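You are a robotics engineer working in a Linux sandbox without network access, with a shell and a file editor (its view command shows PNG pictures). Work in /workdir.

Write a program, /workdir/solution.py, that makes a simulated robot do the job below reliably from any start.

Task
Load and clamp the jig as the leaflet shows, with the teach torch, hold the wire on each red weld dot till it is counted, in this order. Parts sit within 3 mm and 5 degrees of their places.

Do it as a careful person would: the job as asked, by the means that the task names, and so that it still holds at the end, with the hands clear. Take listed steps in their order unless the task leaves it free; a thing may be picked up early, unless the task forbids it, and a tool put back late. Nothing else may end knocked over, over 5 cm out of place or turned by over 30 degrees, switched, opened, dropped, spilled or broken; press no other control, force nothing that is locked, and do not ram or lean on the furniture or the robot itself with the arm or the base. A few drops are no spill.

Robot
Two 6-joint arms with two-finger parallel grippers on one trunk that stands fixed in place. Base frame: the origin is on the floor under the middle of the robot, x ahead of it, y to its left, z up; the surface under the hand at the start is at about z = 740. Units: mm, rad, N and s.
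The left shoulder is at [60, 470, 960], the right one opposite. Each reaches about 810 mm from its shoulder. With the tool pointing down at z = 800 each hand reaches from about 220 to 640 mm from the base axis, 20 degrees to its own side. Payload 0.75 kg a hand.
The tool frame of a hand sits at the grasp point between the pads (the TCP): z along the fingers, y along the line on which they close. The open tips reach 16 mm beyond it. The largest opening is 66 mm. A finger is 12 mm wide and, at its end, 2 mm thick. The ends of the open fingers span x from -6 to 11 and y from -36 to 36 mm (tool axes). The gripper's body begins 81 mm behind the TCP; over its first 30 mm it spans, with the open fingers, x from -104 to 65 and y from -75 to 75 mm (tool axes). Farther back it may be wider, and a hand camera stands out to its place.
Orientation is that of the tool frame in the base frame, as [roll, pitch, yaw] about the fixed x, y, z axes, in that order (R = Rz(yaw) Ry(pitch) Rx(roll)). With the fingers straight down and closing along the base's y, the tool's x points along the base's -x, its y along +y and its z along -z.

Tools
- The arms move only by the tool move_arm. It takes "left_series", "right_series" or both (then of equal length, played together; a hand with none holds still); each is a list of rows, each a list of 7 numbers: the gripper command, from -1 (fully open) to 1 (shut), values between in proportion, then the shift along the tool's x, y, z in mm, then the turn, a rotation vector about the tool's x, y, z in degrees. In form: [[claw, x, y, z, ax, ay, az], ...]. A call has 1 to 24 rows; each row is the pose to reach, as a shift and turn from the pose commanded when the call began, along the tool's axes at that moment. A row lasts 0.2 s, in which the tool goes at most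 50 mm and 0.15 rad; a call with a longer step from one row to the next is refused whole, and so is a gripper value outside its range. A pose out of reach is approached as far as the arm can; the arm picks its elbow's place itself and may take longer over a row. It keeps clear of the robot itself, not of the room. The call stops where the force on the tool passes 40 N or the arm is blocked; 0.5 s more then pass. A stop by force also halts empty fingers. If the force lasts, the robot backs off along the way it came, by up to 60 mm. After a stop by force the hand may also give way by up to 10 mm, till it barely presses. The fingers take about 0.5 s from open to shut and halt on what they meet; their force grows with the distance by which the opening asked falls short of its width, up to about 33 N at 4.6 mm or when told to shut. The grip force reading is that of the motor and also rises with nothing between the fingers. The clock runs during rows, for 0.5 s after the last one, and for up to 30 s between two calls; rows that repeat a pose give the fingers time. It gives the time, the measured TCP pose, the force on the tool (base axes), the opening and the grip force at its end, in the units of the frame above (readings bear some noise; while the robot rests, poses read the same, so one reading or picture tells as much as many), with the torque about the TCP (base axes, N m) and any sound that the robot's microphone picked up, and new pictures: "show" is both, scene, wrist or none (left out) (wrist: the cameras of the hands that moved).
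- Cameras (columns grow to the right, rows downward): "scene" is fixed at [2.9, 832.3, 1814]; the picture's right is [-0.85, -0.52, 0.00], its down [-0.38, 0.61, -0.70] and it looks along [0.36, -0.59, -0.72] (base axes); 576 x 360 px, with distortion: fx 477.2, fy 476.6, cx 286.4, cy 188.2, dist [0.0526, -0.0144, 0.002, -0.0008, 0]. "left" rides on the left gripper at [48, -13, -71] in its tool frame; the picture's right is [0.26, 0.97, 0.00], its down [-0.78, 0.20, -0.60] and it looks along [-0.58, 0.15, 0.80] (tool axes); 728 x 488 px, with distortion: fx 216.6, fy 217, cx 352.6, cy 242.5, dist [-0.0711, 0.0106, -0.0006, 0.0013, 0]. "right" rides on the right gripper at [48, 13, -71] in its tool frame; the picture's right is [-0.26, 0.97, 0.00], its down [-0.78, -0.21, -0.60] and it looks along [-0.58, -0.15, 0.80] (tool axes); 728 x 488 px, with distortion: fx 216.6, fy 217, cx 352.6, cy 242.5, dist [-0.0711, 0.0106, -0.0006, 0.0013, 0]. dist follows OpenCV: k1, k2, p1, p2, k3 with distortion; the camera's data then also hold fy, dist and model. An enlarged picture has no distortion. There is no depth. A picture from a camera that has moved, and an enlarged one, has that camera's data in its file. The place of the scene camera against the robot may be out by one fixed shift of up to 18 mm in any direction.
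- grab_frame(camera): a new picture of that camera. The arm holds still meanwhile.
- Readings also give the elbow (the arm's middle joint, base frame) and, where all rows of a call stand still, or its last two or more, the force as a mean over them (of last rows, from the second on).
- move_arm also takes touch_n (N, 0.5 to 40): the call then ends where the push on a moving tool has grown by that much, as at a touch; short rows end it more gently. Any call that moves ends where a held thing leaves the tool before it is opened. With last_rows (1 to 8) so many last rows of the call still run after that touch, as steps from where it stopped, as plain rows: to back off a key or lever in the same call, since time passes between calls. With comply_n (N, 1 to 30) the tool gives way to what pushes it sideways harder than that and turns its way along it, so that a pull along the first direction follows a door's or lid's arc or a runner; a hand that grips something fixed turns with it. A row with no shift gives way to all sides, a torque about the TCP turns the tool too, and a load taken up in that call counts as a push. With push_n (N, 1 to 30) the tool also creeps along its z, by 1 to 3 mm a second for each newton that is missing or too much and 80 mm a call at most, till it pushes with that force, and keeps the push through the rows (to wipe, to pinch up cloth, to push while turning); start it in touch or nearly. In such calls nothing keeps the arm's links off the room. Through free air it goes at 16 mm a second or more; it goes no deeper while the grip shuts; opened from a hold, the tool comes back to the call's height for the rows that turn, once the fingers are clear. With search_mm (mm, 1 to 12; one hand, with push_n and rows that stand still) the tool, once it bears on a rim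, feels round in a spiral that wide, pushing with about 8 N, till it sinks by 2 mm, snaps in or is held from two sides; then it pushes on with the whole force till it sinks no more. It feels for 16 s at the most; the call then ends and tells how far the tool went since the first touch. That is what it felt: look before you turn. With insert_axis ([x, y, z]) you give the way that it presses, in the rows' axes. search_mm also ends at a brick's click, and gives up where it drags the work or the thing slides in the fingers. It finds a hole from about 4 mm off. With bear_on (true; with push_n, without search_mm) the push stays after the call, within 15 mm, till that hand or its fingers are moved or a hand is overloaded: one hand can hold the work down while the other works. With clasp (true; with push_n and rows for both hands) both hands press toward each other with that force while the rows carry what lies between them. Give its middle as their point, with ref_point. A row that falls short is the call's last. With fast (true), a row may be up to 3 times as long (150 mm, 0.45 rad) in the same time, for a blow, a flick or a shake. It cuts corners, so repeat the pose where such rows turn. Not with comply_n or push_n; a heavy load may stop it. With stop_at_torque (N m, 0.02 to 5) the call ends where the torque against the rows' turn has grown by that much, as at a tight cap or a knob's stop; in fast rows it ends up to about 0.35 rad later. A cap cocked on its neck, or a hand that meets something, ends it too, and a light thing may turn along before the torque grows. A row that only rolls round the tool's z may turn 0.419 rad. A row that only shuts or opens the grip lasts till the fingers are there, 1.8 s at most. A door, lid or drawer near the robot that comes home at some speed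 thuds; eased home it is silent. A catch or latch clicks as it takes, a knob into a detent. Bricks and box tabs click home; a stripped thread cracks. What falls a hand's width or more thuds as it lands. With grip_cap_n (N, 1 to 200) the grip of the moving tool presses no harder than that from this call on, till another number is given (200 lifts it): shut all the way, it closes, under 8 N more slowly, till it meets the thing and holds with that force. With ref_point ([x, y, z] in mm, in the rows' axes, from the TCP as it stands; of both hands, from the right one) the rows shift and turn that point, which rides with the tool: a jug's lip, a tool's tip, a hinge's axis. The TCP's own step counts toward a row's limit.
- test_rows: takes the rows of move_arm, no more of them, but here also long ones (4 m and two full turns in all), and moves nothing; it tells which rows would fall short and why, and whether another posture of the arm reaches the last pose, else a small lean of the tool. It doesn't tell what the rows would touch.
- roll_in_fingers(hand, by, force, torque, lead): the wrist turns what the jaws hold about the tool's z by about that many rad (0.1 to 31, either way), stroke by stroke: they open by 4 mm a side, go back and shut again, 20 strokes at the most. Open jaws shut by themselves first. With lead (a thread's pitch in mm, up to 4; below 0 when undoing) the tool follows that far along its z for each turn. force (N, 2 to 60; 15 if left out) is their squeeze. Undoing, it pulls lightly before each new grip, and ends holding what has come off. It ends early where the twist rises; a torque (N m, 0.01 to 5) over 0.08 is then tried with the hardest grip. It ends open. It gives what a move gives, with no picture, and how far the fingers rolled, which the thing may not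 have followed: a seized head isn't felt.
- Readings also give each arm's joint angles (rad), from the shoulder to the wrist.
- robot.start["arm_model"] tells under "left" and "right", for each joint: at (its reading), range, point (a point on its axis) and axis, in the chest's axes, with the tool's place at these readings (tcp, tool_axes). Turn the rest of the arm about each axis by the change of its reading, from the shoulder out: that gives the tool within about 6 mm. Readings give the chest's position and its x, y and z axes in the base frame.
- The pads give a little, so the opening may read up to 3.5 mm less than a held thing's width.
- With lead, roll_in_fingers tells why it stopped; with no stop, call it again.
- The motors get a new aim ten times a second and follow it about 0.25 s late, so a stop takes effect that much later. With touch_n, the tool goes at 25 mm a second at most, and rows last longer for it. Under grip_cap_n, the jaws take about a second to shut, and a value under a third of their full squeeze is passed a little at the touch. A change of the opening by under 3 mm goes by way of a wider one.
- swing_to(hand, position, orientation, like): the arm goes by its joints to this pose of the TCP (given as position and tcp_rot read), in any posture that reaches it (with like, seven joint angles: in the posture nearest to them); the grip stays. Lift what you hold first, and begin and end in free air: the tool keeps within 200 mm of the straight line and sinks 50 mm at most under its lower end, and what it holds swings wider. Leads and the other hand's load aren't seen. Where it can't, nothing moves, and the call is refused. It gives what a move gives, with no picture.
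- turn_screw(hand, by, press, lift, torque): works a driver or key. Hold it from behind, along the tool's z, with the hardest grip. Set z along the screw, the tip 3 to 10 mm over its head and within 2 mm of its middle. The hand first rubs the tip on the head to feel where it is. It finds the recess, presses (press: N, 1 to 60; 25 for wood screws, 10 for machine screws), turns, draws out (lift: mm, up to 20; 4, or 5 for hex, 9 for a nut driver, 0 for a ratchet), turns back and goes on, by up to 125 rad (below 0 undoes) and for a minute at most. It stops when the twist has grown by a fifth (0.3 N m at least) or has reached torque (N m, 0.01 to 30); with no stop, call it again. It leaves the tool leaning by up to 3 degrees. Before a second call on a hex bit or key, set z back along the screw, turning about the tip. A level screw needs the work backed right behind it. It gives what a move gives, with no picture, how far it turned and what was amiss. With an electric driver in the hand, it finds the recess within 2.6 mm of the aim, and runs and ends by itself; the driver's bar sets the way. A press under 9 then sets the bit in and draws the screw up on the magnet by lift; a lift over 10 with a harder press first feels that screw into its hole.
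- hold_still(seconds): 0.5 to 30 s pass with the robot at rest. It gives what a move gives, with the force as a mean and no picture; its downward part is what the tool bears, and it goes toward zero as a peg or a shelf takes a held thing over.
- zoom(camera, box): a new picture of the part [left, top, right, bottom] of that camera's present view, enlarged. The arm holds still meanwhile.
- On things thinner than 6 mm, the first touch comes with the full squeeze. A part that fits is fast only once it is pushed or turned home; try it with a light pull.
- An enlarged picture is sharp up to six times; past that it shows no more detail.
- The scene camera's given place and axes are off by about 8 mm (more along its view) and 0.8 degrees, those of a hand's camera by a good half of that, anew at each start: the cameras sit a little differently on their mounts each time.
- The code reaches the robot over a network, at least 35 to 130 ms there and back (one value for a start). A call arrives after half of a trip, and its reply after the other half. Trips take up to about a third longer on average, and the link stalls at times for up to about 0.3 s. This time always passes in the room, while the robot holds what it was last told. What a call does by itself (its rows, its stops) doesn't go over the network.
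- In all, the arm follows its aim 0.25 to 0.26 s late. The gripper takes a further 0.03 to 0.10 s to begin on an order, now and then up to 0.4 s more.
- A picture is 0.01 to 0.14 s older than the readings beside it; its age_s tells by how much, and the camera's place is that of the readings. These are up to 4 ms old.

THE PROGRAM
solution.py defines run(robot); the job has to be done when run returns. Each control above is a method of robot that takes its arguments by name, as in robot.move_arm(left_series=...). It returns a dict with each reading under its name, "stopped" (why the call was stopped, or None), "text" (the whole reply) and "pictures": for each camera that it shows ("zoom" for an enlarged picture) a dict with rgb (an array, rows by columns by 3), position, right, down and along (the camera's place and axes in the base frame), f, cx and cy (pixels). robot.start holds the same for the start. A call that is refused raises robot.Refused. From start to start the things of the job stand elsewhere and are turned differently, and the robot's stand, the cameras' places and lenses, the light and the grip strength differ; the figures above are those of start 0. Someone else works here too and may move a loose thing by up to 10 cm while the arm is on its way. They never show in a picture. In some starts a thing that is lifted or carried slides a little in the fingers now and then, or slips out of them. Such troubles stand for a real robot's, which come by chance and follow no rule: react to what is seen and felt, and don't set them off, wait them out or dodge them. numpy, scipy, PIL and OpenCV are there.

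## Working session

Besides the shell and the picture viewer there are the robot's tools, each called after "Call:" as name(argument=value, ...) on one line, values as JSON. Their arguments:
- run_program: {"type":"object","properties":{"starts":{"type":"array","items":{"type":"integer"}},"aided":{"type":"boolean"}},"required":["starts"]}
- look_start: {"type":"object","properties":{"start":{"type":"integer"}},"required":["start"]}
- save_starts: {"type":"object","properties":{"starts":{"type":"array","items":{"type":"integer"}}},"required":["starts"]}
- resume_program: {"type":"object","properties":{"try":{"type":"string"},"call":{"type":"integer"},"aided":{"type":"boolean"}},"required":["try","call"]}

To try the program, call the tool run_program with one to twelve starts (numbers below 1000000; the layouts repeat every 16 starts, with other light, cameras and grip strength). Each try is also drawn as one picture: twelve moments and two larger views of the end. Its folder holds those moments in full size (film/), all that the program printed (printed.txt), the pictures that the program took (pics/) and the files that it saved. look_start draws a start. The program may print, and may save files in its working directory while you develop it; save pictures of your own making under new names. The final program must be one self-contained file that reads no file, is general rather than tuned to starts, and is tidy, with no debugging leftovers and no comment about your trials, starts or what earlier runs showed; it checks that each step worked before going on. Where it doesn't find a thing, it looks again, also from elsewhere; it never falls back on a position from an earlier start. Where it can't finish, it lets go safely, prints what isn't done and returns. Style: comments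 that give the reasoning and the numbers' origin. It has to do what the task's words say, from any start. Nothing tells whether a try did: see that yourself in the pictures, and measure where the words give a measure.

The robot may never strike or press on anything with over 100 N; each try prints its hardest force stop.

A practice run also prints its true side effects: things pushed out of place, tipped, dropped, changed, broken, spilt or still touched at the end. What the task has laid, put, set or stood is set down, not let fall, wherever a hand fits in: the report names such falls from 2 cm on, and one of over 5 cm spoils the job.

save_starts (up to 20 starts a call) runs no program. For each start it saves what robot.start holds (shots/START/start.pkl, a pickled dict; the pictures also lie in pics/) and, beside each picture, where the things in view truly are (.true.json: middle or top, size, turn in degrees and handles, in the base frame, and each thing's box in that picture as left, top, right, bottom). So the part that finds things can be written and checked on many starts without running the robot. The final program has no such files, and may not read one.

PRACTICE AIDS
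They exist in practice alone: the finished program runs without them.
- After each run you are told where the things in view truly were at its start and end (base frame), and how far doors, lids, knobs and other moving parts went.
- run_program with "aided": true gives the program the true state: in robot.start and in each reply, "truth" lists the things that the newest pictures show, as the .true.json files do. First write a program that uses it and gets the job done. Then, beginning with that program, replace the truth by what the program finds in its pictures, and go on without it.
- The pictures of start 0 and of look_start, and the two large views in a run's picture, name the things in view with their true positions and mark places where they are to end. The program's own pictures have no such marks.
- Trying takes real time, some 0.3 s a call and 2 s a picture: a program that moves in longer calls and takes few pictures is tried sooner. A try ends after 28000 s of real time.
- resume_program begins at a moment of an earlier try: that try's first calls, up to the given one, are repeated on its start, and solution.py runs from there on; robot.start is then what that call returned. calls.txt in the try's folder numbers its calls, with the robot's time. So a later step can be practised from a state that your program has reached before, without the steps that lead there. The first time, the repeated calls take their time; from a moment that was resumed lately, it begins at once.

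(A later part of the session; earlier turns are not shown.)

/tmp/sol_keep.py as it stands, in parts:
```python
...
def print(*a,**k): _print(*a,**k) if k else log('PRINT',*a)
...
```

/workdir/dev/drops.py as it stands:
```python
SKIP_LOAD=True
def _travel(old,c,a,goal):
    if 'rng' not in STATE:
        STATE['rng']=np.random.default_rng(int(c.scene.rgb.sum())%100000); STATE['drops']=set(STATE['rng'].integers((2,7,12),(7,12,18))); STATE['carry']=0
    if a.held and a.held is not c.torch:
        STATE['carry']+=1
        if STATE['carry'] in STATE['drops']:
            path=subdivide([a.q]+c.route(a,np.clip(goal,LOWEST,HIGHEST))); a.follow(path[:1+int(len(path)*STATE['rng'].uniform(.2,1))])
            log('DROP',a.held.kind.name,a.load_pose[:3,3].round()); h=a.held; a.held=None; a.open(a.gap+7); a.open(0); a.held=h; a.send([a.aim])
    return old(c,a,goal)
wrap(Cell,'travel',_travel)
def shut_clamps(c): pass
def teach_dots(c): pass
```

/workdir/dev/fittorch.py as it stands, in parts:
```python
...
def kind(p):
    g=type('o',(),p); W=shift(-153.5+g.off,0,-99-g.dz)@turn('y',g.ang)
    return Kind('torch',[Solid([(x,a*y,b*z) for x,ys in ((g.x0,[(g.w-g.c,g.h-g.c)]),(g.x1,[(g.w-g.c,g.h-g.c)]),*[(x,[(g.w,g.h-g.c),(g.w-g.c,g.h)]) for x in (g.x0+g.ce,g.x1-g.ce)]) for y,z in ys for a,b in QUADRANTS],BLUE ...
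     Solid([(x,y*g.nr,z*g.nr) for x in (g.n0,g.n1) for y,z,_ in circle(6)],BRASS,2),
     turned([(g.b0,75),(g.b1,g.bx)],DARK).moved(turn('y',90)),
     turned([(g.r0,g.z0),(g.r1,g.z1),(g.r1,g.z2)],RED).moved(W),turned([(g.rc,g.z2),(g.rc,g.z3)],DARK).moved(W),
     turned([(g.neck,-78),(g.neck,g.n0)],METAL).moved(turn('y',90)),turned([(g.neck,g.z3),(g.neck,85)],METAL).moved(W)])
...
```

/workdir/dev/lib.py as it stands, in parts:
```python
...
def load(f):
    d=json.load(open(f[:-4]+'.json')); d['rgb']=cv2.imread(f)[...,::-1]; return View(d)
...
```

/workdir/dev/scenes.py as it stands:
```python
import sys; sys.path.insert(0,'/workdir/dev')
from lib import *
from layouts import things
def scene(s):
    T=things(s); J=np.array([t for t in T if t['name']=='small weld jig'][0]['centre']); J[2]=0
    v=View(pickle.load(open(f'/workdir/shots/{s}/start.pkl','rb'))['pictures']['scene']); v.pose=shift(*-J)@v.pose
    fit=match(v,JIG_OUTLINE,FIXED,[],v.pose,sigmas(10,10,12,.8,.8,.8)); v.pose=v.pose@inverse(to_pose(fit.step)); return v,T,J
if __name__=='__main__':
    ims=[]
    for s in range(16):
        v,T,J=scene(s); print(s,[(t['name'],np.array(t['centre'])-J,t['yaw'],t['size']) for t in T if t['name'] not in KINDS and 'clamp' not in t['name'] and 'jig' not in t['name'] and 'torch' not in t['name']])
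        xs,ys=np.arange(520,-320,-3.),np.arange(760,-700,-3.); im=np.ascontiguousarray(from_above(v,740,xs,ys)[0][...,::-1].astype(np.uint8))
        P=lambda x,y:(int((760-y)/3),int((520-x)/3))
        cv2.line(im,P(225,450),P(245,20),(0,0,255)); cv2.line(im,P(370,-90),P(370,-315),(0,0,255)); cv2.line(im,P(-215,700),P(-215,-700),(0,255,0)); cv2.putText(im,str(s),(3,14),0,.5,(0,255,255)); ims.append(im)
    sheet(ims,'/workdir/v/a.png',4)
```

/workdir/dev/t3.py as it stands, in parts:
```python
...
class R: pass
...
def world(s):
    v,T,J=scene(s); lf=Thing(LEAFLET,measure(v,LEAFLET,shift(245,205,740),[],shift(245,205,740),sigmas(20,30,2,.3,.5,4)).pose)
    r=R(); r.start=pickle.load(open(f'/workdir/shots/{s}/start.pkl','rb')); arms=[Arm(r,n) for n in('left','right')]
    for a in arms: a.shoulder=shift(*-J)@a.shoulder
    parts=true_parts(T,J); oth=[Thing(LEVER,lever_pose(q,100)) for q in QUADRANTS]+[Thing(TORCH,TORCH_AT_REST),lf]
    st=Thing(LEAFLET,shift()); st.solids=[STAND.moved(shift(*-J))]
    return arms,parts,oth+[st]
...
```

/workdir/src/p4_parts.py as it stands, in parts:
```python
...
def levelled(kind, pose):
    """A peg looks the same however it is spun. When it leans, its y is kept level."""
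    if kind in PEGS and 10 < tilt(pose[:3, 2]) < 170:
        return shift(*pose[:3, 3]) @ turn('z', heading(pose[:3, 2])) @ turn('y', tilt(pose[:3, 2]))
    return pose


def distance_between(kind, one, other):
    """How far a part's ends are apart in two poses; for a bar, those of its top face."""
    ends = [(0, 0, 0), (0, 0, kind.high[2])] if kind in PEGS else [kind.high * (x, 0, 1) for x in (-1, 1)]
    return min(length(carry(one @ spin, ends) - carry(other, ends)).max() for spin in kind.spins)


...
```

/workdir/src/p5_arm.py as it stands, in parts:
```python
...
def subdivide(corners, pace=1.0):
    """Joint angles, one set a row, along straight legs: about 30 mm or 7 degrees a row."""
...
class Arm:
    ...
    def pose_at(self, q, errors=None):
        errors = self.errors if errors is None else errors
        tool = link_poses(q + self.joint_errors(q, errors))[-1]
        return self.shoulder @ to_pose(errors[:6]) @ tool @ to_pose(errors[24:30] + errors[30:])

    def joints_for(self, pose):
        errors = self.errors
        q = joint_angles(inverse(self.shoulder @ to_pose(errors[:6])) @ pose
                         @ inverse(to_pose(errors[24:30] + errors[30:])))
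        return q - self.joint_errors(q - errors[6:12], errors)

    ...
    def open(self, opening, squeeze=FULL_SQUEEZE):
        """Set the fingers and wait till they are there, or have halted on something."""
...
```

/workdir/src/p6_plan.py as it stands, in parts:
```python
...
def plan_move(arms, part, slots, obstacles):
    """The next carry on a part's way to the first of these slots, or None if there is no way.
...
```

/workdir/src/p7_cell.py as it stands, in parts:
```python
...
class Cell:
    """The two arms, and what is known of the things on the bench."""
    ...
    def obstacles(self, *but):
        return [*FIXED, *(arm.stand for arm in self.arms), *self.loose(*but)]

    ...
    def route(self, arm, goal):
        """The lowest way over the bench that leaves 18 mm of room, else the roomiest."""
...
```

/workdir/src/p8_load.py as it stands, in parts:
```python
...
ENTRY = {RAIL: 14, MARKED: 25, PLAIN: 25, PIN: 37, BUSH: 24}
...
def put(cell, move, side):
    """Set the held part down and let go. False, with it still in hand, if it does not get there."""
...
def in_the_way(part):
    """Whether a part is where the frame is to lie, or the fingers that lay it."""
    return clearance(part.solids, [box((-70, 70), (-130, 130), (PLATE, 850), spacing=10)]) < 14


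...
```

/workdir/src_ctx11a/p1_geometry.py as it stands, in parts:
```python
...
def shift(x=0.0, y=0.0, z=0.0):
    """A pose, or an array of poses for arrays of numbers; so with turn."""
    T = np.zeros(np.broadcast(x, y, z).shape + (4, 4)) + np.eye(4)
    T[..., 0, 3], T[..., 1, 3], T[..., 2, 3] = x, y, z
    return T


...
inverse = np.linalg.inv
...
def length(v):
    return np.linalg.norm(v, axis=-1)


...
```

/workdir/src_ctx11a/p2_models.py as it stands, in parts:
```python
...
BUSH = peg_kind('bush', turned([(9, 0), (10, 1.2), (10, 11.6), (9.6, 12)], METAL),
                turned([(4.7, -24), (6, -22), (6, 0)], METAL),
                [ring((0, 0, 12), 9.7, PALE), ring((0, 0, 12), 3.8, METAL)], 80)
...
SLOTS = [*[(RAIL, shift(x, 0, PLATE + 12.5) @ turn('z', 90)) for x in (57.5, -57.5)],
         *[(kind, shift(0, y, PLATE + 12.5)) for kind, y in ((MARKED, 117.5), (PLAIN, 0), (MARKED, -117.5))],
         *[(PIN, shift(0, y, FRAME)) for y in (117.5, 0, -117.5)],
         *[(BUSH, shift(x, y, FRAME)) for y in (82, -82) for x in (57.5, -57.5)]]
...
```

```bash
cd /workdir/dev; export OMP_NUM_THREADS=1 OPENBLAS_NUM_THREADS=1; cat full.py drops.py > d2.py; mv d2.py drops.py; cat > t_route.py <<'E'
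from t3 import *
import lib
for s in map(int,sys.argv[1:]):
    arms,parts,oth=world(s); r=R(); r.start=pickle.load(open(f'/workdir/shots/{s}/start.pkl','rb')); c=Cell(r); c.arms=arms; c.leaflet=oth[-2]; c.parts=parts; out=[]
    def go(p,slots):
        for i in range(4):
            m=plan_move(arms,p,slots,c.obstacles(p))
            if not m: break
            a=m.arm; a.q=a.joints_for(shift(z=45)@m.source@m.grip); a.held=p; a.grip=m.grip; a.opening=0; L=[]
            def spy(x,*y,**k):
                if not y and isinstance(x,list) and isinstance(x[0],tuple): L.extend(round(t[0]) for t in x)
                return max(x,*y,**k)
            lib.max=spy
            try: C=c.route(a,a.joints_for(shift(z=ENTRY[p.kind]*m.in_jig+30)@m.target@m.grip)); top=max((a.pose_at(q)@inverse(a.grip))[2,3] for q in subdivide([a.q]+C))
            except Trouble: top=9999
            del lib.max
            if top>890: out.append('%s %.0f %s'%(p.kind.name[:2],top,L))
            a.held=None; p.put(levelled(p.kind,m.target))
            if (distance_between(p.kind,p.pose,slots[0])<4 if slots else True): break
    for p in parts:
        if p.kind is BUSH and in_the_way(p): go(p,[])
    for i,(k,tg) in enumerate(SLOTS):
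        cc=[p for p in parts if p.kind is k and not p.done]
        if not cc: continue
        p=min(cc,key=lambda p:length(p.place-tg[:3,3])); go(p,[tg]+([SLOTS[1][1]] if i==0 else [])); p.put(tg); p.done=True
    print(s,*out,flush=True)
E
python t_route.py 0 1 2 3 4 5 6 7 > /tmp/a.txt 2>&1 & python t_route.py 8 9 10 11 12 13 14 15 >/tmp/b.txt 2>&1; wait; cat /tmp/a.txt /tmp/b.txt
```

```text
0 bu 891 [3, 20] pl 912 [-12, -3, 20] ma 913 [-12, 9, 20] pi 902 [1, 20] pi 937 [0, 15, 20] pi 937 [-14, -8, 20] bu 929 [-7, -1, 20]
1 bu 895 [11, 20] bu 895 [18, 20] ra 1052 [-20, -12, -11, 12, 20] ra 972 [-20, -12, -12, 20] pi 902 [9, 20] bu 899 [-1, 20] bu 924 [-12, -4, 20]
2 ra 1052 [-20, -20, -9, 4, 20] ra 972 [-20, -20, -8, 20] pl 912 [-12, -3, 20] ma 913 [-12, 9, 20] pi 902 [9, 20] pi 904 [4, 19] pi 937 [-14, -9, 20] bu 910 [17, 16, 20] bu 924 [-6, 4, 20]
3 bu 893 [11, 20] ra 972 [-20, -20, -10, 20] pl 912 [-12, -3, 20] ma 913 [-12, 9, 20] pi 902 [-1, 20] bu 925 [-13, -7, 20]
4 ra 1052 [-20, -20, -20, 9, 20] ra 972 [-20, -20, -20, 19] pi 902 [-4, 20] bu 900 [-5, 20] bu 927 [-5, 6, 20]
5 ra 1052 [-20, -20, -11, 0, 20] ra 912 [-11, -3, 20] pl 912 [-4, 9, 20] ma 912 [4, 17, 20] pi 947 [-7, 5, 20] bu 900 [-6, 20] bu 900 [17, 20] bu 924 [-13, -8, 20]
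6 bu 894 [15, 20] ra 972 [-20, -20, -20, 20] ra 1059 [-20, -20, -20, 16, 20] pl 912 [-8, -4, 20] ma 912 [-12, 0, 20] pi 902 [11, 20] pi 902 [16, 20] pi 902 [17, 20] bu 891 [-6, 20]
7 ra 973 [-20, -10, 4, 20] ma 913 [-12, 12, 20] pi 937 [-5, 13, 20] pi 902 [12, 18]
8 bu 924 [-5, 11, 20] ra 1052 [-20, -20, -11, 8, 20] ra 912 [-11, 1, 20] pl 912 [-12, -3, 20] ma 913 [-12, 9, 20] pi 937 [-7, 8, 20] pi 902 [18, 20]
9 ra 972 [-2, 11, 16, 20] ma 912 [10, 13, 20] pi 902 [12, 20] pi 902 [12, 20]
10 bu 924 [-6, 17, 20] ma 912 [-12, 5, 20] pi 937 [-5, 3, 20] pi 902 [14, 20] bu 893 [-5, 20]
11 ra 1052 [-20, -12, -12, -6, 20] ra 1052 [-20, -20, -20, 10, 20] pi 937 [-2, 12, 20] pi 939 [-6, 10, 20] bu 924 [-8, -5, 20]
12 bu 894 [13, 20] bu 890 [8, 20] ra 1052 [-20, -20, -20, -9, 20] pl 912 [-8, -4, 20] pi 937 [-8, -5, 20]
13 ra 972 [-19, -12, 2, 20] pi 902 [-7, 20] pi 937 [-9, 10, 20] pi 997 [-14, -12, 13, 20] pi 937 [-3, 0, 20] bu 924 [-3, 11, 20]
14 bu 924 [5, 17, 20] ra 973 [-20, -9, 2, 20] pl 891 [-4, 20] ma 912 [-12, 14, 20] pi 902 [-11, 20] pi 937 [-9, 11, 20] pi 902 [11, 20] pi 937 [-12, -8, 20]
15 pi 902 [2, 20] pi 937 [-5, 16, 20] bu 890 [-6, 20] bu 925 [-13, -7, 20]
```

```bash
cd /workdir; ls; ls dev src; cat dev/build; cat dev/drops.py
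```

```text
dev
log.txt
pics
runs
sheet.py
shots
solution.py
src
src_ctx10a
src_ctx11a
src_ctx3
src_ctx5
src_ctx6a
src_ctx7a
src_ctx8a
src_ctx9a
start0
v
dev:
b_cal.py
b_disp.py
b_ends.py
b_face.py
b_false.py
b_first.py
b_grip.py
b_id.py
b_jig.py
b_ly.py
b_scene.py
b_sus.py
b_torch.py
b_wire.py
base.py
build
cam.py
cams.pkl
cover.py
drops.py
e.py
e1.py
e2.py
e3.py
e4.py
e5.py
ed.py
errors.pkl
exp1.py
exp1_run.py
exp2_run.py
exp3_run.py
exp4_run.py
exp5_run.py
fitarm.py
fitbench.py
fiterrors.py
fitfinger.py
fitjig.py
fitlever.py
fittorch.py
fr.py
full.py
harness.py
j.py
layouts.py
lg
lib.py
lying.py
meas.py
mock.py
moves.py
poses.pkl
poses.py
poses2.pkl
poses3.pkl
r1.py
r2.py
r2m.py
r3.py
r4.py
r5.py
r6.py
r7.py
r8.py
r9.py
scenes.py
spy.py
src_ctx2
t.py
t3.py
t4.py
t4b.py
t5.py
t6.py
t_drop.py
t_route.py
tmp.py
tmp2.py
truth.py
x.py

src:
p1_geometry.py
p2_models.py
p3_vision.py
p4_parts.py
p5_arm.py
p6_plan.py
p7_cell.py
p8_load.py
p9_clamps.py
pa_torch.py
#!/bin/sh
cd /workdir; if [ -z "$1" ]; then cat src/p*.py > solution.py; else cat src/p*.py dev/harness.py dev/truth.py dev/spy.py dev/$1.py > solution.py; fi
def _wire(old,c,a):
    g=old(c,a); log(' wire',(inverse(a.grip)@WIRE)[:3,3],(inverse(g)@WIRE)[:3,3],'%.2f/%d'%(STATE['last'].share,len(STATE['last'].contour))); return g
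wrap(globals(),'grip_at_wire',_wire)
def _count(old,c,cam,v):
    a=c.arms[1]; r=old(c,cam,v)
    log(' count',cam[0],r,*([(a.load_pose@WIRE)[:3,3]-DOTS[length(DOTS-(a.load_pose@WIRE)[:3,3]).argmin()]] if a.held else [])); return r
def _rest(old,c,a):
    try: return old(c,a)
    finally: log('TORCH seen',STATE['cal'],'%.2f'%STATE['last'].share,STATE['last'].step,tt())
def _ptorch(old,a,o): g,P=old(a,o); log('TORCH',to_step(g),[(heading(p[:3,0]).round(),tilt((p@WIRE)[:3,2]).round()) for p in P]); return g,P
def _load(old,c):
    if not STATE['again']: return old(c)
    c.parts=[Thing(k,p) for k,p in SLOTS]
    for p in c.parts: p.done=True
for _n,_f in (('seen_count',_count),('see_torch_at_rest',_rest),('plan_torch',_ptorch),('load_jig',_load)): wrap(globals(),_n,_f)
_run=run
def run(robot):
    robot=Spy(robot); STATE['again']=(resumed(robot) and SKIP_LOAD) or 'L' not in STATE.get('mode','L'); J=[t['centre'] for t in STATE['truth'] if t['name']=='small weld jig']
    if J: STATE['J']=np.array(J[0])
    STATE['limit']=6600; attempt(_run,robot); log('END',STATE['t'],np.bincount(STATE.get('nudges',[0])),round(time.process_time()),__import__('resource').getrusage(0).ru_maxrss//1000,'MB')
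SKIP_LOAD=True
SKIP_LOAD=True
def _travel(old,c,a,goal):
    if 'rng' not in STATE:
        STATE['rng']=np.random.default_rng(int(c.scene.rgb.sum())%100000); STATE['drops']=set(STATE['rng'].integers((2,7,12),(7,12,18))); STATE['carry']=0
    if a.held and a.held is not c.torch:
        STATE['carry']+=1
        if STATE['carry'] in STATE['drops']:
            path=subdivide([a.q]+c.route(a,np.clip(goal,LOWEST,HIGHEST))); a.follow(path[:1+int(len(path)*STATE['rng'].uniform(.2,1))])
            log('DROP',a.held.kind.name,a.load_pose[:3,3].round()); h=a.held; a.held=None; a.open(a.gap+7); a.open(0); a.held=h; a.send([a.aim])
    return old(c,a,goal)
wrap(Cell,'travel',_travel)
def shut_clamps(c): pass
def teach_dots(c): pass
```

```bash
cd /workdir/dev; export OMP_NUM_THREADS=1 OPENBLAS_NUM_THREADS=1; ./build drops; (timeout 500 python mock.py 4 L > /tmp/m4.txt 2>&1 &) ; timeout 500 python mock.py 12 L > /tmp/m12.txt 2>&1; tail -5 /tmp/m4.txt /tmp/m12.txt; ./lg /tmp/mock12 | cut -c1-200 | tail -60
```

```text
299 grip c(0.51 0.1) 0.95/2 mv 0.1 [-180.1 165 767.5] 
303 MOVE plain tube [-180 165 752] tilt 0 r+20@0 -> [0 0 768] cost 2
308 exam c(0.62 0.1) 0.94 mv 0.6 
320 grip c(0.67 0.1) 0.87/2 mv 0.6 [-.3 -.2 808.5] 
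326 grip c(0.67 0.0) 0.81/2 mv 0.1 [4.3 1.3 788.9] 
327 PUT FAILED
327 MOVE plain tube [4 1 789] tilt 1 r+20@0 -> [0 0 768] cost 1
331 grip c(0.67 0.0) 0.87/2 mv 0.0 [-.1 .2 808.5] 
338 grip c(0.71 0.1) 0.80/2 mv 0.1 [-3 0 782.5] 
343 seat c(0.69 0.1) 0.93 mv 0.1 
343 MOVE marked tube [97 291 752] tilt 0 l+20@10 -> [-180 120 752] cost 11
348 exam c(0.67 0.0) 0.96 mv 0.8 
360 grip c(- 0.0) 0.95/2 mv 0.5 [-179.2 120.2 767.5] 
364 MOVE marked tube [-180 120 752] tilt 0 r-10@0 -> [0 -118 768] cost 1
370 exam c(0.70 0.2) 0.96 mv 0.0 
381 grip c(0.66 0.1) 0.95/2 mv 0.3 [-.1 -117 808.4] 
387 grip c(0.58 0.1) 0.95/2 mv 0.1 [4.5 -116.6 788.2] 
388 PUT FAILED
388 MOVE marked tube [5 -117 788] tilt 1 r-10@-0 -> [0 -118 768] cost 1
389 DROP marked tube [-1 -118 843]
392 PRINT Trying again: the marked tube slipped out of the fingers.
397 spot right c(0.69 0.0) zooms 1 ma[-1 -118]
397 MOVE pin [-154 -160 777] tilt 0 r-42 -> [0 118 784] cost 3
400 exam c(0.57 0.1) 0.93 mv 0.1 
411 grip c(0.75 0.1) 0.92/2 mv 0.2 [-.2 117.7 836] 
415 grip c(0.65 0.1) 0.92/2 mv 0.1 [-.3 117.8 808] 
420 seat c(0.79 0.0) 0.94 mv 0.0 
420 MOVE pin [-172 -203 777] tilt 0 r+20 -> [0 0 784] cost 1
424 exam c(0.57 0.1) 0.94 mv 0.0 
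434 grip c(0.65 0.1) 0.94/2 mv 0.1 [0 -.1 835.9] 
438 grip c(0.65 0.0) 0.94/2 mv 0.1 [.2 -.1 807.9] 
443 seat c(0.64 0.0) 0.94 mv 0.0 
443 MOVE pin [-129 -268 777] tilt 0 r-0 -> [0 -118 784] cost 1
446 exam c(- 0.0) 0.91 mv 0.1 
457 grip c(0.68 0.1) 0.90/2 mv 0.1 [.1 -117.5 835.9] 
461 grip c(0.76 0.0) 0.92/2 mv 0.1 [0 -117.5 807.9] 
466 seat c(0.68 0.0) 0.93 mv 0.0 
466 MOVE bush [-120 83 780] tilt 0 r+42 -> [58 82 784] cost 4
469 exam c(0.73 0.1) 0.94 mv 0.2 
482 grip c(0.72 0.1) 0.93/2 mv 0.2 [57.8 81.6 822.9] 
486 grip c(0.75 0.0) 0.91/2 mv 0.4 [57.5 81.9 794.6] 
491 seat c(0.78 0.1) 0.91 mv 0.1 
491 MOVE bush [-165 0 764] tilt 0 r-20 -> [-58 82 784] cost 2
495 exam c(0.58 0.1) 0.92 mv 0.3 
505 grip c(0.70 0.0) 0.86/2 mv 0.2 [-57.6 82.2 822.9] 
509 grip c(0.58 0.0) 0.75/2 mv 0.1 [-57.7 82.1 795] 
514 seat c(0.70 0.0) 0.91 mv 0.0 
514 MOVE bush [131 -133 764] tilt 0 r-28 -> [58 -82 784] cost 3
517 exam c(- 0.0) 0.88 mv 0.1 
527 grip c(0.57 0.1) 0.87/2 mv 0.3 [57.6 -81.9 822.9] 
531 grip c(0.66 0.0) 0.89/2 mv 0.2 [57.6 -82 794.9] 
536 seat c(0.56 0.1) 0.94 mv 0.1 
536 MOVE bush [-165 -90 764] tilt 0 r-0 -> [-58 -82 784] cost 1
539 exam c(0.60 0.1) 0.91 mv 0.3 
549 grip c(0.67 0.1) 0.89/2 mv 0.5 [-57.4 -82.3 822.7] 
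553 grip c(0.62 0.0) 0.90/2 mv 0.1 [-57.5 -82 794.9] 
558 seat c(0.69 0.1) 0.93 mv 0.1 
559 PRINT The jig is loaded and clamped, and all four dots are counted.
559 END 878.3000000000019 [56 2] 161 708 MB

tail: option used in invalid context -- 5
```

```bash
cd /workdir; cat src/p8_load.py
```

```text
# ------------------------------------------------------------------ loading the jig

# How far over its seat a part's lowest point is level with what it has to get into.
ENTRY = {RAIL: 14, MARKED: 25, PLAIN: 25, PIN: 37, BUSH: 24}


def examine(cell, arm, part, in_slot=False):
    """Measure a part from close by, or forget it if it is not about where it was."""
    view, kind, before = cell.look(arm), part.kind, part.pose
    close = cell.close_up(arm, view, kind, before)
    yaws = (0, -8, 8) if kind in PEGS and before[2, 2] < 0.9 else [0]
    others = cell.obstacles(part)
    fit = best_fit(close, kind, shift(*part.place) @ turn('z', yaws) @ shift(*-part.place) @ before, others)
    seen_kind, seen = told_apart(close, [kind], fit.pose, others)
    if not np.allclose(seen, fit.pose):
        fit = best_fit(close, kind, [seen], others)
    there = fit.share > SURE - 0.05
    if kind in PEGS:
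        seen = settled(close, kind, fit.pose, before if in_slot else rested(kind, fit.pose))
        # A weak match will do where it bears out what is expected; an empty hole gets under 0.25.
        there |= fit.share > 0.3 and distance_between(kind, seen, before) < 3
    elif not in_slot:
        seen = settled(close, kind, fit.pose, rested(kind, fit.pose))
        there = fit.share > 0.35 and crosswise_share(fit) > SURE  # on end, its sides mirror the bench
    there &= seen_kind is kind
    cell.parts = [other for other in cell.parts if (
        there if other is part else other.done or not is_gone(view, other, cell.obstacles(other)))]
    if there:
        part.put(min(seen @ kind.spins, key=lambda pose: abs(pose - before).sum()))
    cell.spot_parts(arm, view, not there)
    if not there:
        raise Trouble('the %s is not where it was' % kind.name)


def find_again(cell, part, slots):
    """Forget a part and search for it, last of all in the slot that it was bound for."""
    kind, arm = part.kind, cell.nearest_arm(part.place)
    if kind in BARS and abs(part.pose[2, 0]) > 0.9 and part in cell.parts:
        return  # a search would knock a bar on end over; the next close look tells if it still stands
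    cell.parts = [other for other in cell.parts if other is not part]
    cell.survey([kind], 8, part.place)
    # A peg that has dropped into its hole does not stand out from the frame by its colour.
    if kind in PEGS and slots and cell.missing(kind):
        close = cell.close_up(arm, cell.look_at(arm, slots[0][:3, 3], 200), kind, slots[0])
        cell.parts += filter(None, [identify(close, [kind], carry(slots[0], [(0, 0, 11)]), cell.obstacles(), False)])


def fit_held(view, kind, pose, pads, others):
    """A held thing can slide along the pads and swing between them; a peg can also twist.

    But mostly it stays, and a loose fit is easily misled: so each looser one has to be clearly better.
    """
    def fit_near(pose, rough):
        return measure(view, kind, pose, others, pads, sigmas(2.5, 0.5, 3, 2, 2.5, 1), rough)

    fit, loose = measure(view, kind, pose, others, pads, sigmas(*[0.3] * 6)), fit_near(pose, False)
    if loose.share > fit.share + (0.07 if kind in PEGS else 0.02):
        fit = loose
    if fit.share < 0.65:
        swing, other = combinations(range(-90, 91, 9), range(-2, 3))
        slips = turn('y', swing) @ (turn('z', 12 * other) if kind in PEGS else shift(x=9 * other))
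        ranked = sorted((fit_near(pose, True) for pose in pads @ slips @ inverse(pads) @ pose),
                        key=lambda rough: -rough.evidence)
        slipped = max((fit_near(rough.pose, False) for rough in ranked[:3]), key=lambda fine: fine.evidence)
        if slipped.share > fit.share + 0.1:
            fit = slipped
    return fit


def check_grip(cell, arm):
    kind, view = arm.held.kind, cell.look(arm)
    fit = fit_held(cell.close_up(arm, view, kind, arm.load_pose), kind, arm.load_pose,
                   arm.pose @ shift(*FINGER_TIPS), cell.obstacles())
    if fit.share > 0.45:
        arm.grip = inverse(fit.pose) @ arm.pose
    arm.held.put(arm.load_pose)


def roomy_opening(pose, width, obstacles):
    """The opening that leaves the fingers as much room inside as outside, up to 9 mm a side."""
    return max(width + np.arange(5, 19), key=lambda opening: min(
        (opening - width) / 2, clearance(moved(finger_pair(FINGER, opening), pose), obstacles) + 1))


def grasp(arm, pose, width, obstacles, squeeze=FULL_SQUEEZE):
    """Come down round a thing from above, and shut the fingers on it."""
    arm.open(roomy_opening(pose, width, obstacles))
    arm.reach(shift(z=25) @ pose, (1.5, 5))
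    arm.reach(pose, (1, 1.8))
    arm.open(0, squeeze)
    # The pads give by up to 3.5 mm, and a thing held askew is wider.
    if not 0.7 * width < arm.gap < 1.35 * width:
        raise Trouble('the fingers shut to %.0f mm instead of %.0f' % (arm.gap, width))


def rise(arm, height):
    """Straight up; the shoulder's friction swallows some of a first try."""
    top = shift(z=height) @ arm.pose
    for _ in range(3):
        arm.slide(top)
        if arm.miss(top)[1] > -5:
            return


def hover(cell, arm, tool):
    """Go over a grasp, as low as the wide open hand is free."""
    above = next(pose for pose in shift(z=range(45, 400, 10)) @ tool if hand_gap(pose, 66, cell.obstacles()) > 8)
    arm.opening = 66
    cell.travel(arm, arm.joints_for(above))


def approach(cell, arm, part, tool):
    """Look at a part from over a grasp. Gives how it has moved, or None if that calls for a new plan."""
    planned = part.pose
    hover(cell, arm, tool)
    examine(cell, arm, part)
    return part.pose @ inverse(planned) if distance_between(part.kind, part.pose, planned) < 7 else None


def pick(cell, move):
    """Take a part up, unless the place where it is now seen calls for a new plan."""
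    arm, part = move.arm, move.part
    change = approach(cell, arm, part, move.source @ move.grip)
    if change is None:
        return False
    tool, obstacles = change @ move.source @ move.grip, cell.obstacles(part)
    drag = min(ways_out(part, obstacles), key=lambda drag: length(drag[:3, 3]) / 10
               + min(50, crowding(drag @ tool, move.width, obstacles)) + min(100, reach_cost(arm, drag @ tool[None])))
    if not within_range(arm.joints_for(np.array([tool, drag @ tool]))).all():
        return False
    grasp(arm, tool, move.width, obstacles)
    arm.take(part, change @ move.source)
    if drag[:2, 3].any():
        arm.reach(shift(z=1) @ drag @ tool, (3, 5))
    rise(arm, 45)
    return True


def draw_out(cell, part):
    """Stroke a part that no hand can get round toward where there is more room, and find it again."""
    arm, first, last = plan_drag(cell.arms, part, cell.obstacles(part))
    change = approach(cell, arm, part, first)
    if change is not None:
        arm.open(0)
        arm.reach(shift(z=10) @ change @ first, (1, 2))
        arm.slide(change @ first, 4, free=False)
        arm.follow(arm.line(change @ first, change @ last, 2.5), free=False)
        rise(arm, 50)
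        find_again(cell, part, [])


def enter(arm, move, side):
    """Bring a part's lowest points a centimetre into its slot."""
    kind = move.part.kind
    ends = [kind.low * (x, 0, 1) for x in ((-1, 1) if kind in BARS else [0])]
    ends, level = carry(inverse(arm.grip), ends), shift(z=ENTRY[kind] - 3 * (kind in PEGS)) @ move.target
    if kind in (MARKED, PLAIN):
        # A tube has 1 mm of play between the rails, less than the arm can aim. So one end goes in
        # first, well short of its rail, and is pushed against it; then the other end fits.
        edge = shift(side * kind.high[0], move.target[1, 3], FRAME)
        above, *steps = [edge @ shift(side * x, 0, z) @ turn('y', side * pitch) @ inverse(edge) @ level
                         for x, z, pitch in ((-4, 4, 7), (-4, -6, 7), (3, -6, 7), (3, -11, 0))]
    else:
        above, *steps = shift(z=[4, -10]) @ level
    arm.reach(above @ arm.grip, (0.8, 2.2), ends)
    for step in steps:
        arm.slide(step @ arm.grip, 2.5, free=False)


def put(cell, move, side):
    """Set the held part down and let go. False, with it still in hand, if it does not get there."""
    arm, part, kind = move.arm, move.part, move.part.kind
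    entry = ENTRY[kind] * move.in_jig
    cell.travel(arm, arm.joints_for(shift(z=entry + 30) @ move.target @ arm.grip))
    for _ in range(3):
        arm.slide(shift(z=entry + 15) @ move.target @ arm.grip)
        believed = arm.load_pose
        check_grip(cell, arm)
        tool = move.target @ arm.grip
        if np.isinf(reach_cost(arm, tool[None])) or hand_gap(shift(z=3) @ tool, move.width + 3, cell.obstacles()) < -1:
            return False
        if distance_between(kind, believed, arm.load_pose) < 5:
            break
    if move.in_jig:
        enter(arm, move, side)
        check_grip(cell, arm)
        height = part.place[2] - move.target[2, 3]
        if height > entry - 5 - 3 * (kind in PEGS) or distance_between(kind, part.pose, shift(z=height) @ move.target) > 4:
            rise(arm, entry + 15 - height)
            return False
    else:
        arm.reach(shift(z=6) @ tool, (3, 2))
    tool = move.target @ arm.grip
    arm.slide(shift(z=-2.5) @ tool, 4, free=False)
    arm.let_go()
    arm.open(roomy_opening(tool, move.width, cell.obstacles(part)))
    part.put(shift(z=-3 * (move.in_jig and kind in PEGS)) @ move.target)
    rise(arm, 45)
    return True


def advance(cell, move, slots):
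    """Make a carry toward the first of these slots, or to a free spot if there are none."""
    part = move.part
    if not (move.arm.held or pick(cell, move)):
        return
    for tries, side in enumerate((1, -1, 1, -1, 1)):
        if put(cell, move, side):
            if move.in_jig:
                examine(cell, move.arm, part, in_slot=True)
            return
        # After three tries a new grip is the better hope, so the part goes back on the bench.
        move = plan_move(cell.arms, part, slots if tries < 2 else [], cell.obstacles())
        if not move:
            break
    raise Trouble('the %s cannot be set down' % part.kind.name)


def sits(part, slot):
    """The task allows 3 mm. An end that has not dropped home is 5 mm up or more, on a stop's slope."""
    return length(part.place - slot[:3, 3]) < 2.8 and distance_between(part.kind, part.pose, slot) < 4


def in_the_way(part):
    """Whether a part is where the frame is to lie, or the fingers that lay it."""
    return clearance(part.solids, [box((-70, 70), (-130, 130), (PLATE, 850), spacing=10)]) < 14


def recover(cell):
    """After a trouble: set down what is still held, open the hand and lift it clear."""
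    for arm in cell.arms:
        if arm.held:
            lowered = next(shift(z=-z) for z in range(0, 400, 2) if clearance(
                moved(arm.held.kind.solids, shift(z=-z) @ arm.load_pose)
                + moved(hand_solids(arm.gap), shift(z=-z) @ arm.pose), cell.obstacles()) < 1)
            arm.slide(lowered @ arm.pose, 4, free=False)
            arm.let_go()
        if hand_gap(arm.pose, arm.gap, cell.obstacles()) < 10:
            arm.open(max(arm.opening, arm.gap + 8 * (arm.opening == 0)))
            rise(arm, 50)


def next_move(cell, kind, slots):
    """The part to move next, its move if there is one, and the slots that it is bound for."""
    loose = sorted((part for part in cell.parts if not part.done), key=lambda part: length(part.place - slots[0][:3, 3]))
    wishes = [(part, []) for part in loose if part.kind is not kind and in_the_way(part)]
    wishes = wishes or [(part, slots) for part in loose if part.kind is kind]
    first = wishes[0][0]
    if clearance(first.solids, moved(kind.solids, slots[0])) < 10:
        wishes = wishes[:1]
    wishes += [(part, []) for part in loose if part is not first and clearance(part.solids, first.solids, 30) < 30]
    for part, places in wishes:
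        move = plan_move(cell.arms, part, places, cell.obstacles(part))
        if move:
            return part, move, places
    return first, None, []


def fill(cell, kind, slots):
    """Get a part of this kind into the first slot. Each round does one carry, as the pictures call for."""
    trouble = 'it does not come to sit right'
    for _ in range(24):
        if all(part.done for part in cell.parts if part.kind is kind):
            cell.survey([kind], len(SPOTS) * len(SIDES))
        spare = [part for part in cell.parts if part.kind is kind and not part.done]
        if not spare:
            raise Trouble('no picture shows the next %s' % kind.name)
        for part in spare:
            if sits(part, slots[0]):
                part.done = True
                part.put(slots[0])
                return
        part, move, places = next_move(cell, kind, slots)
        try:
            if move:
                advance(cell, move, places)
            else:
                draw_out(cell, part)
        except Trouble as error:
            trouble = error
            print('Trying again: %s.' % error)
            recover(cell)
            find_again(cell, part, places)
    raise Trouble('a %s is not loaded: %s' % (kind.name, trouble))


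def load_jig(cell):
    for arm in cell.arms:
        cell.spot_parts(arm, cell.first_look(arm), False)
    cell.survey(BARS + PEGS, 24)
    for k, (kind, slot) in enumerate(SLOTS):
        # The near rail's slot is a good place for the far rail to change hands.
        fill(cell, kind, [slot] + [pose for other, pose in SLOTS[k + 1:] if other is kind is RAIL])
```

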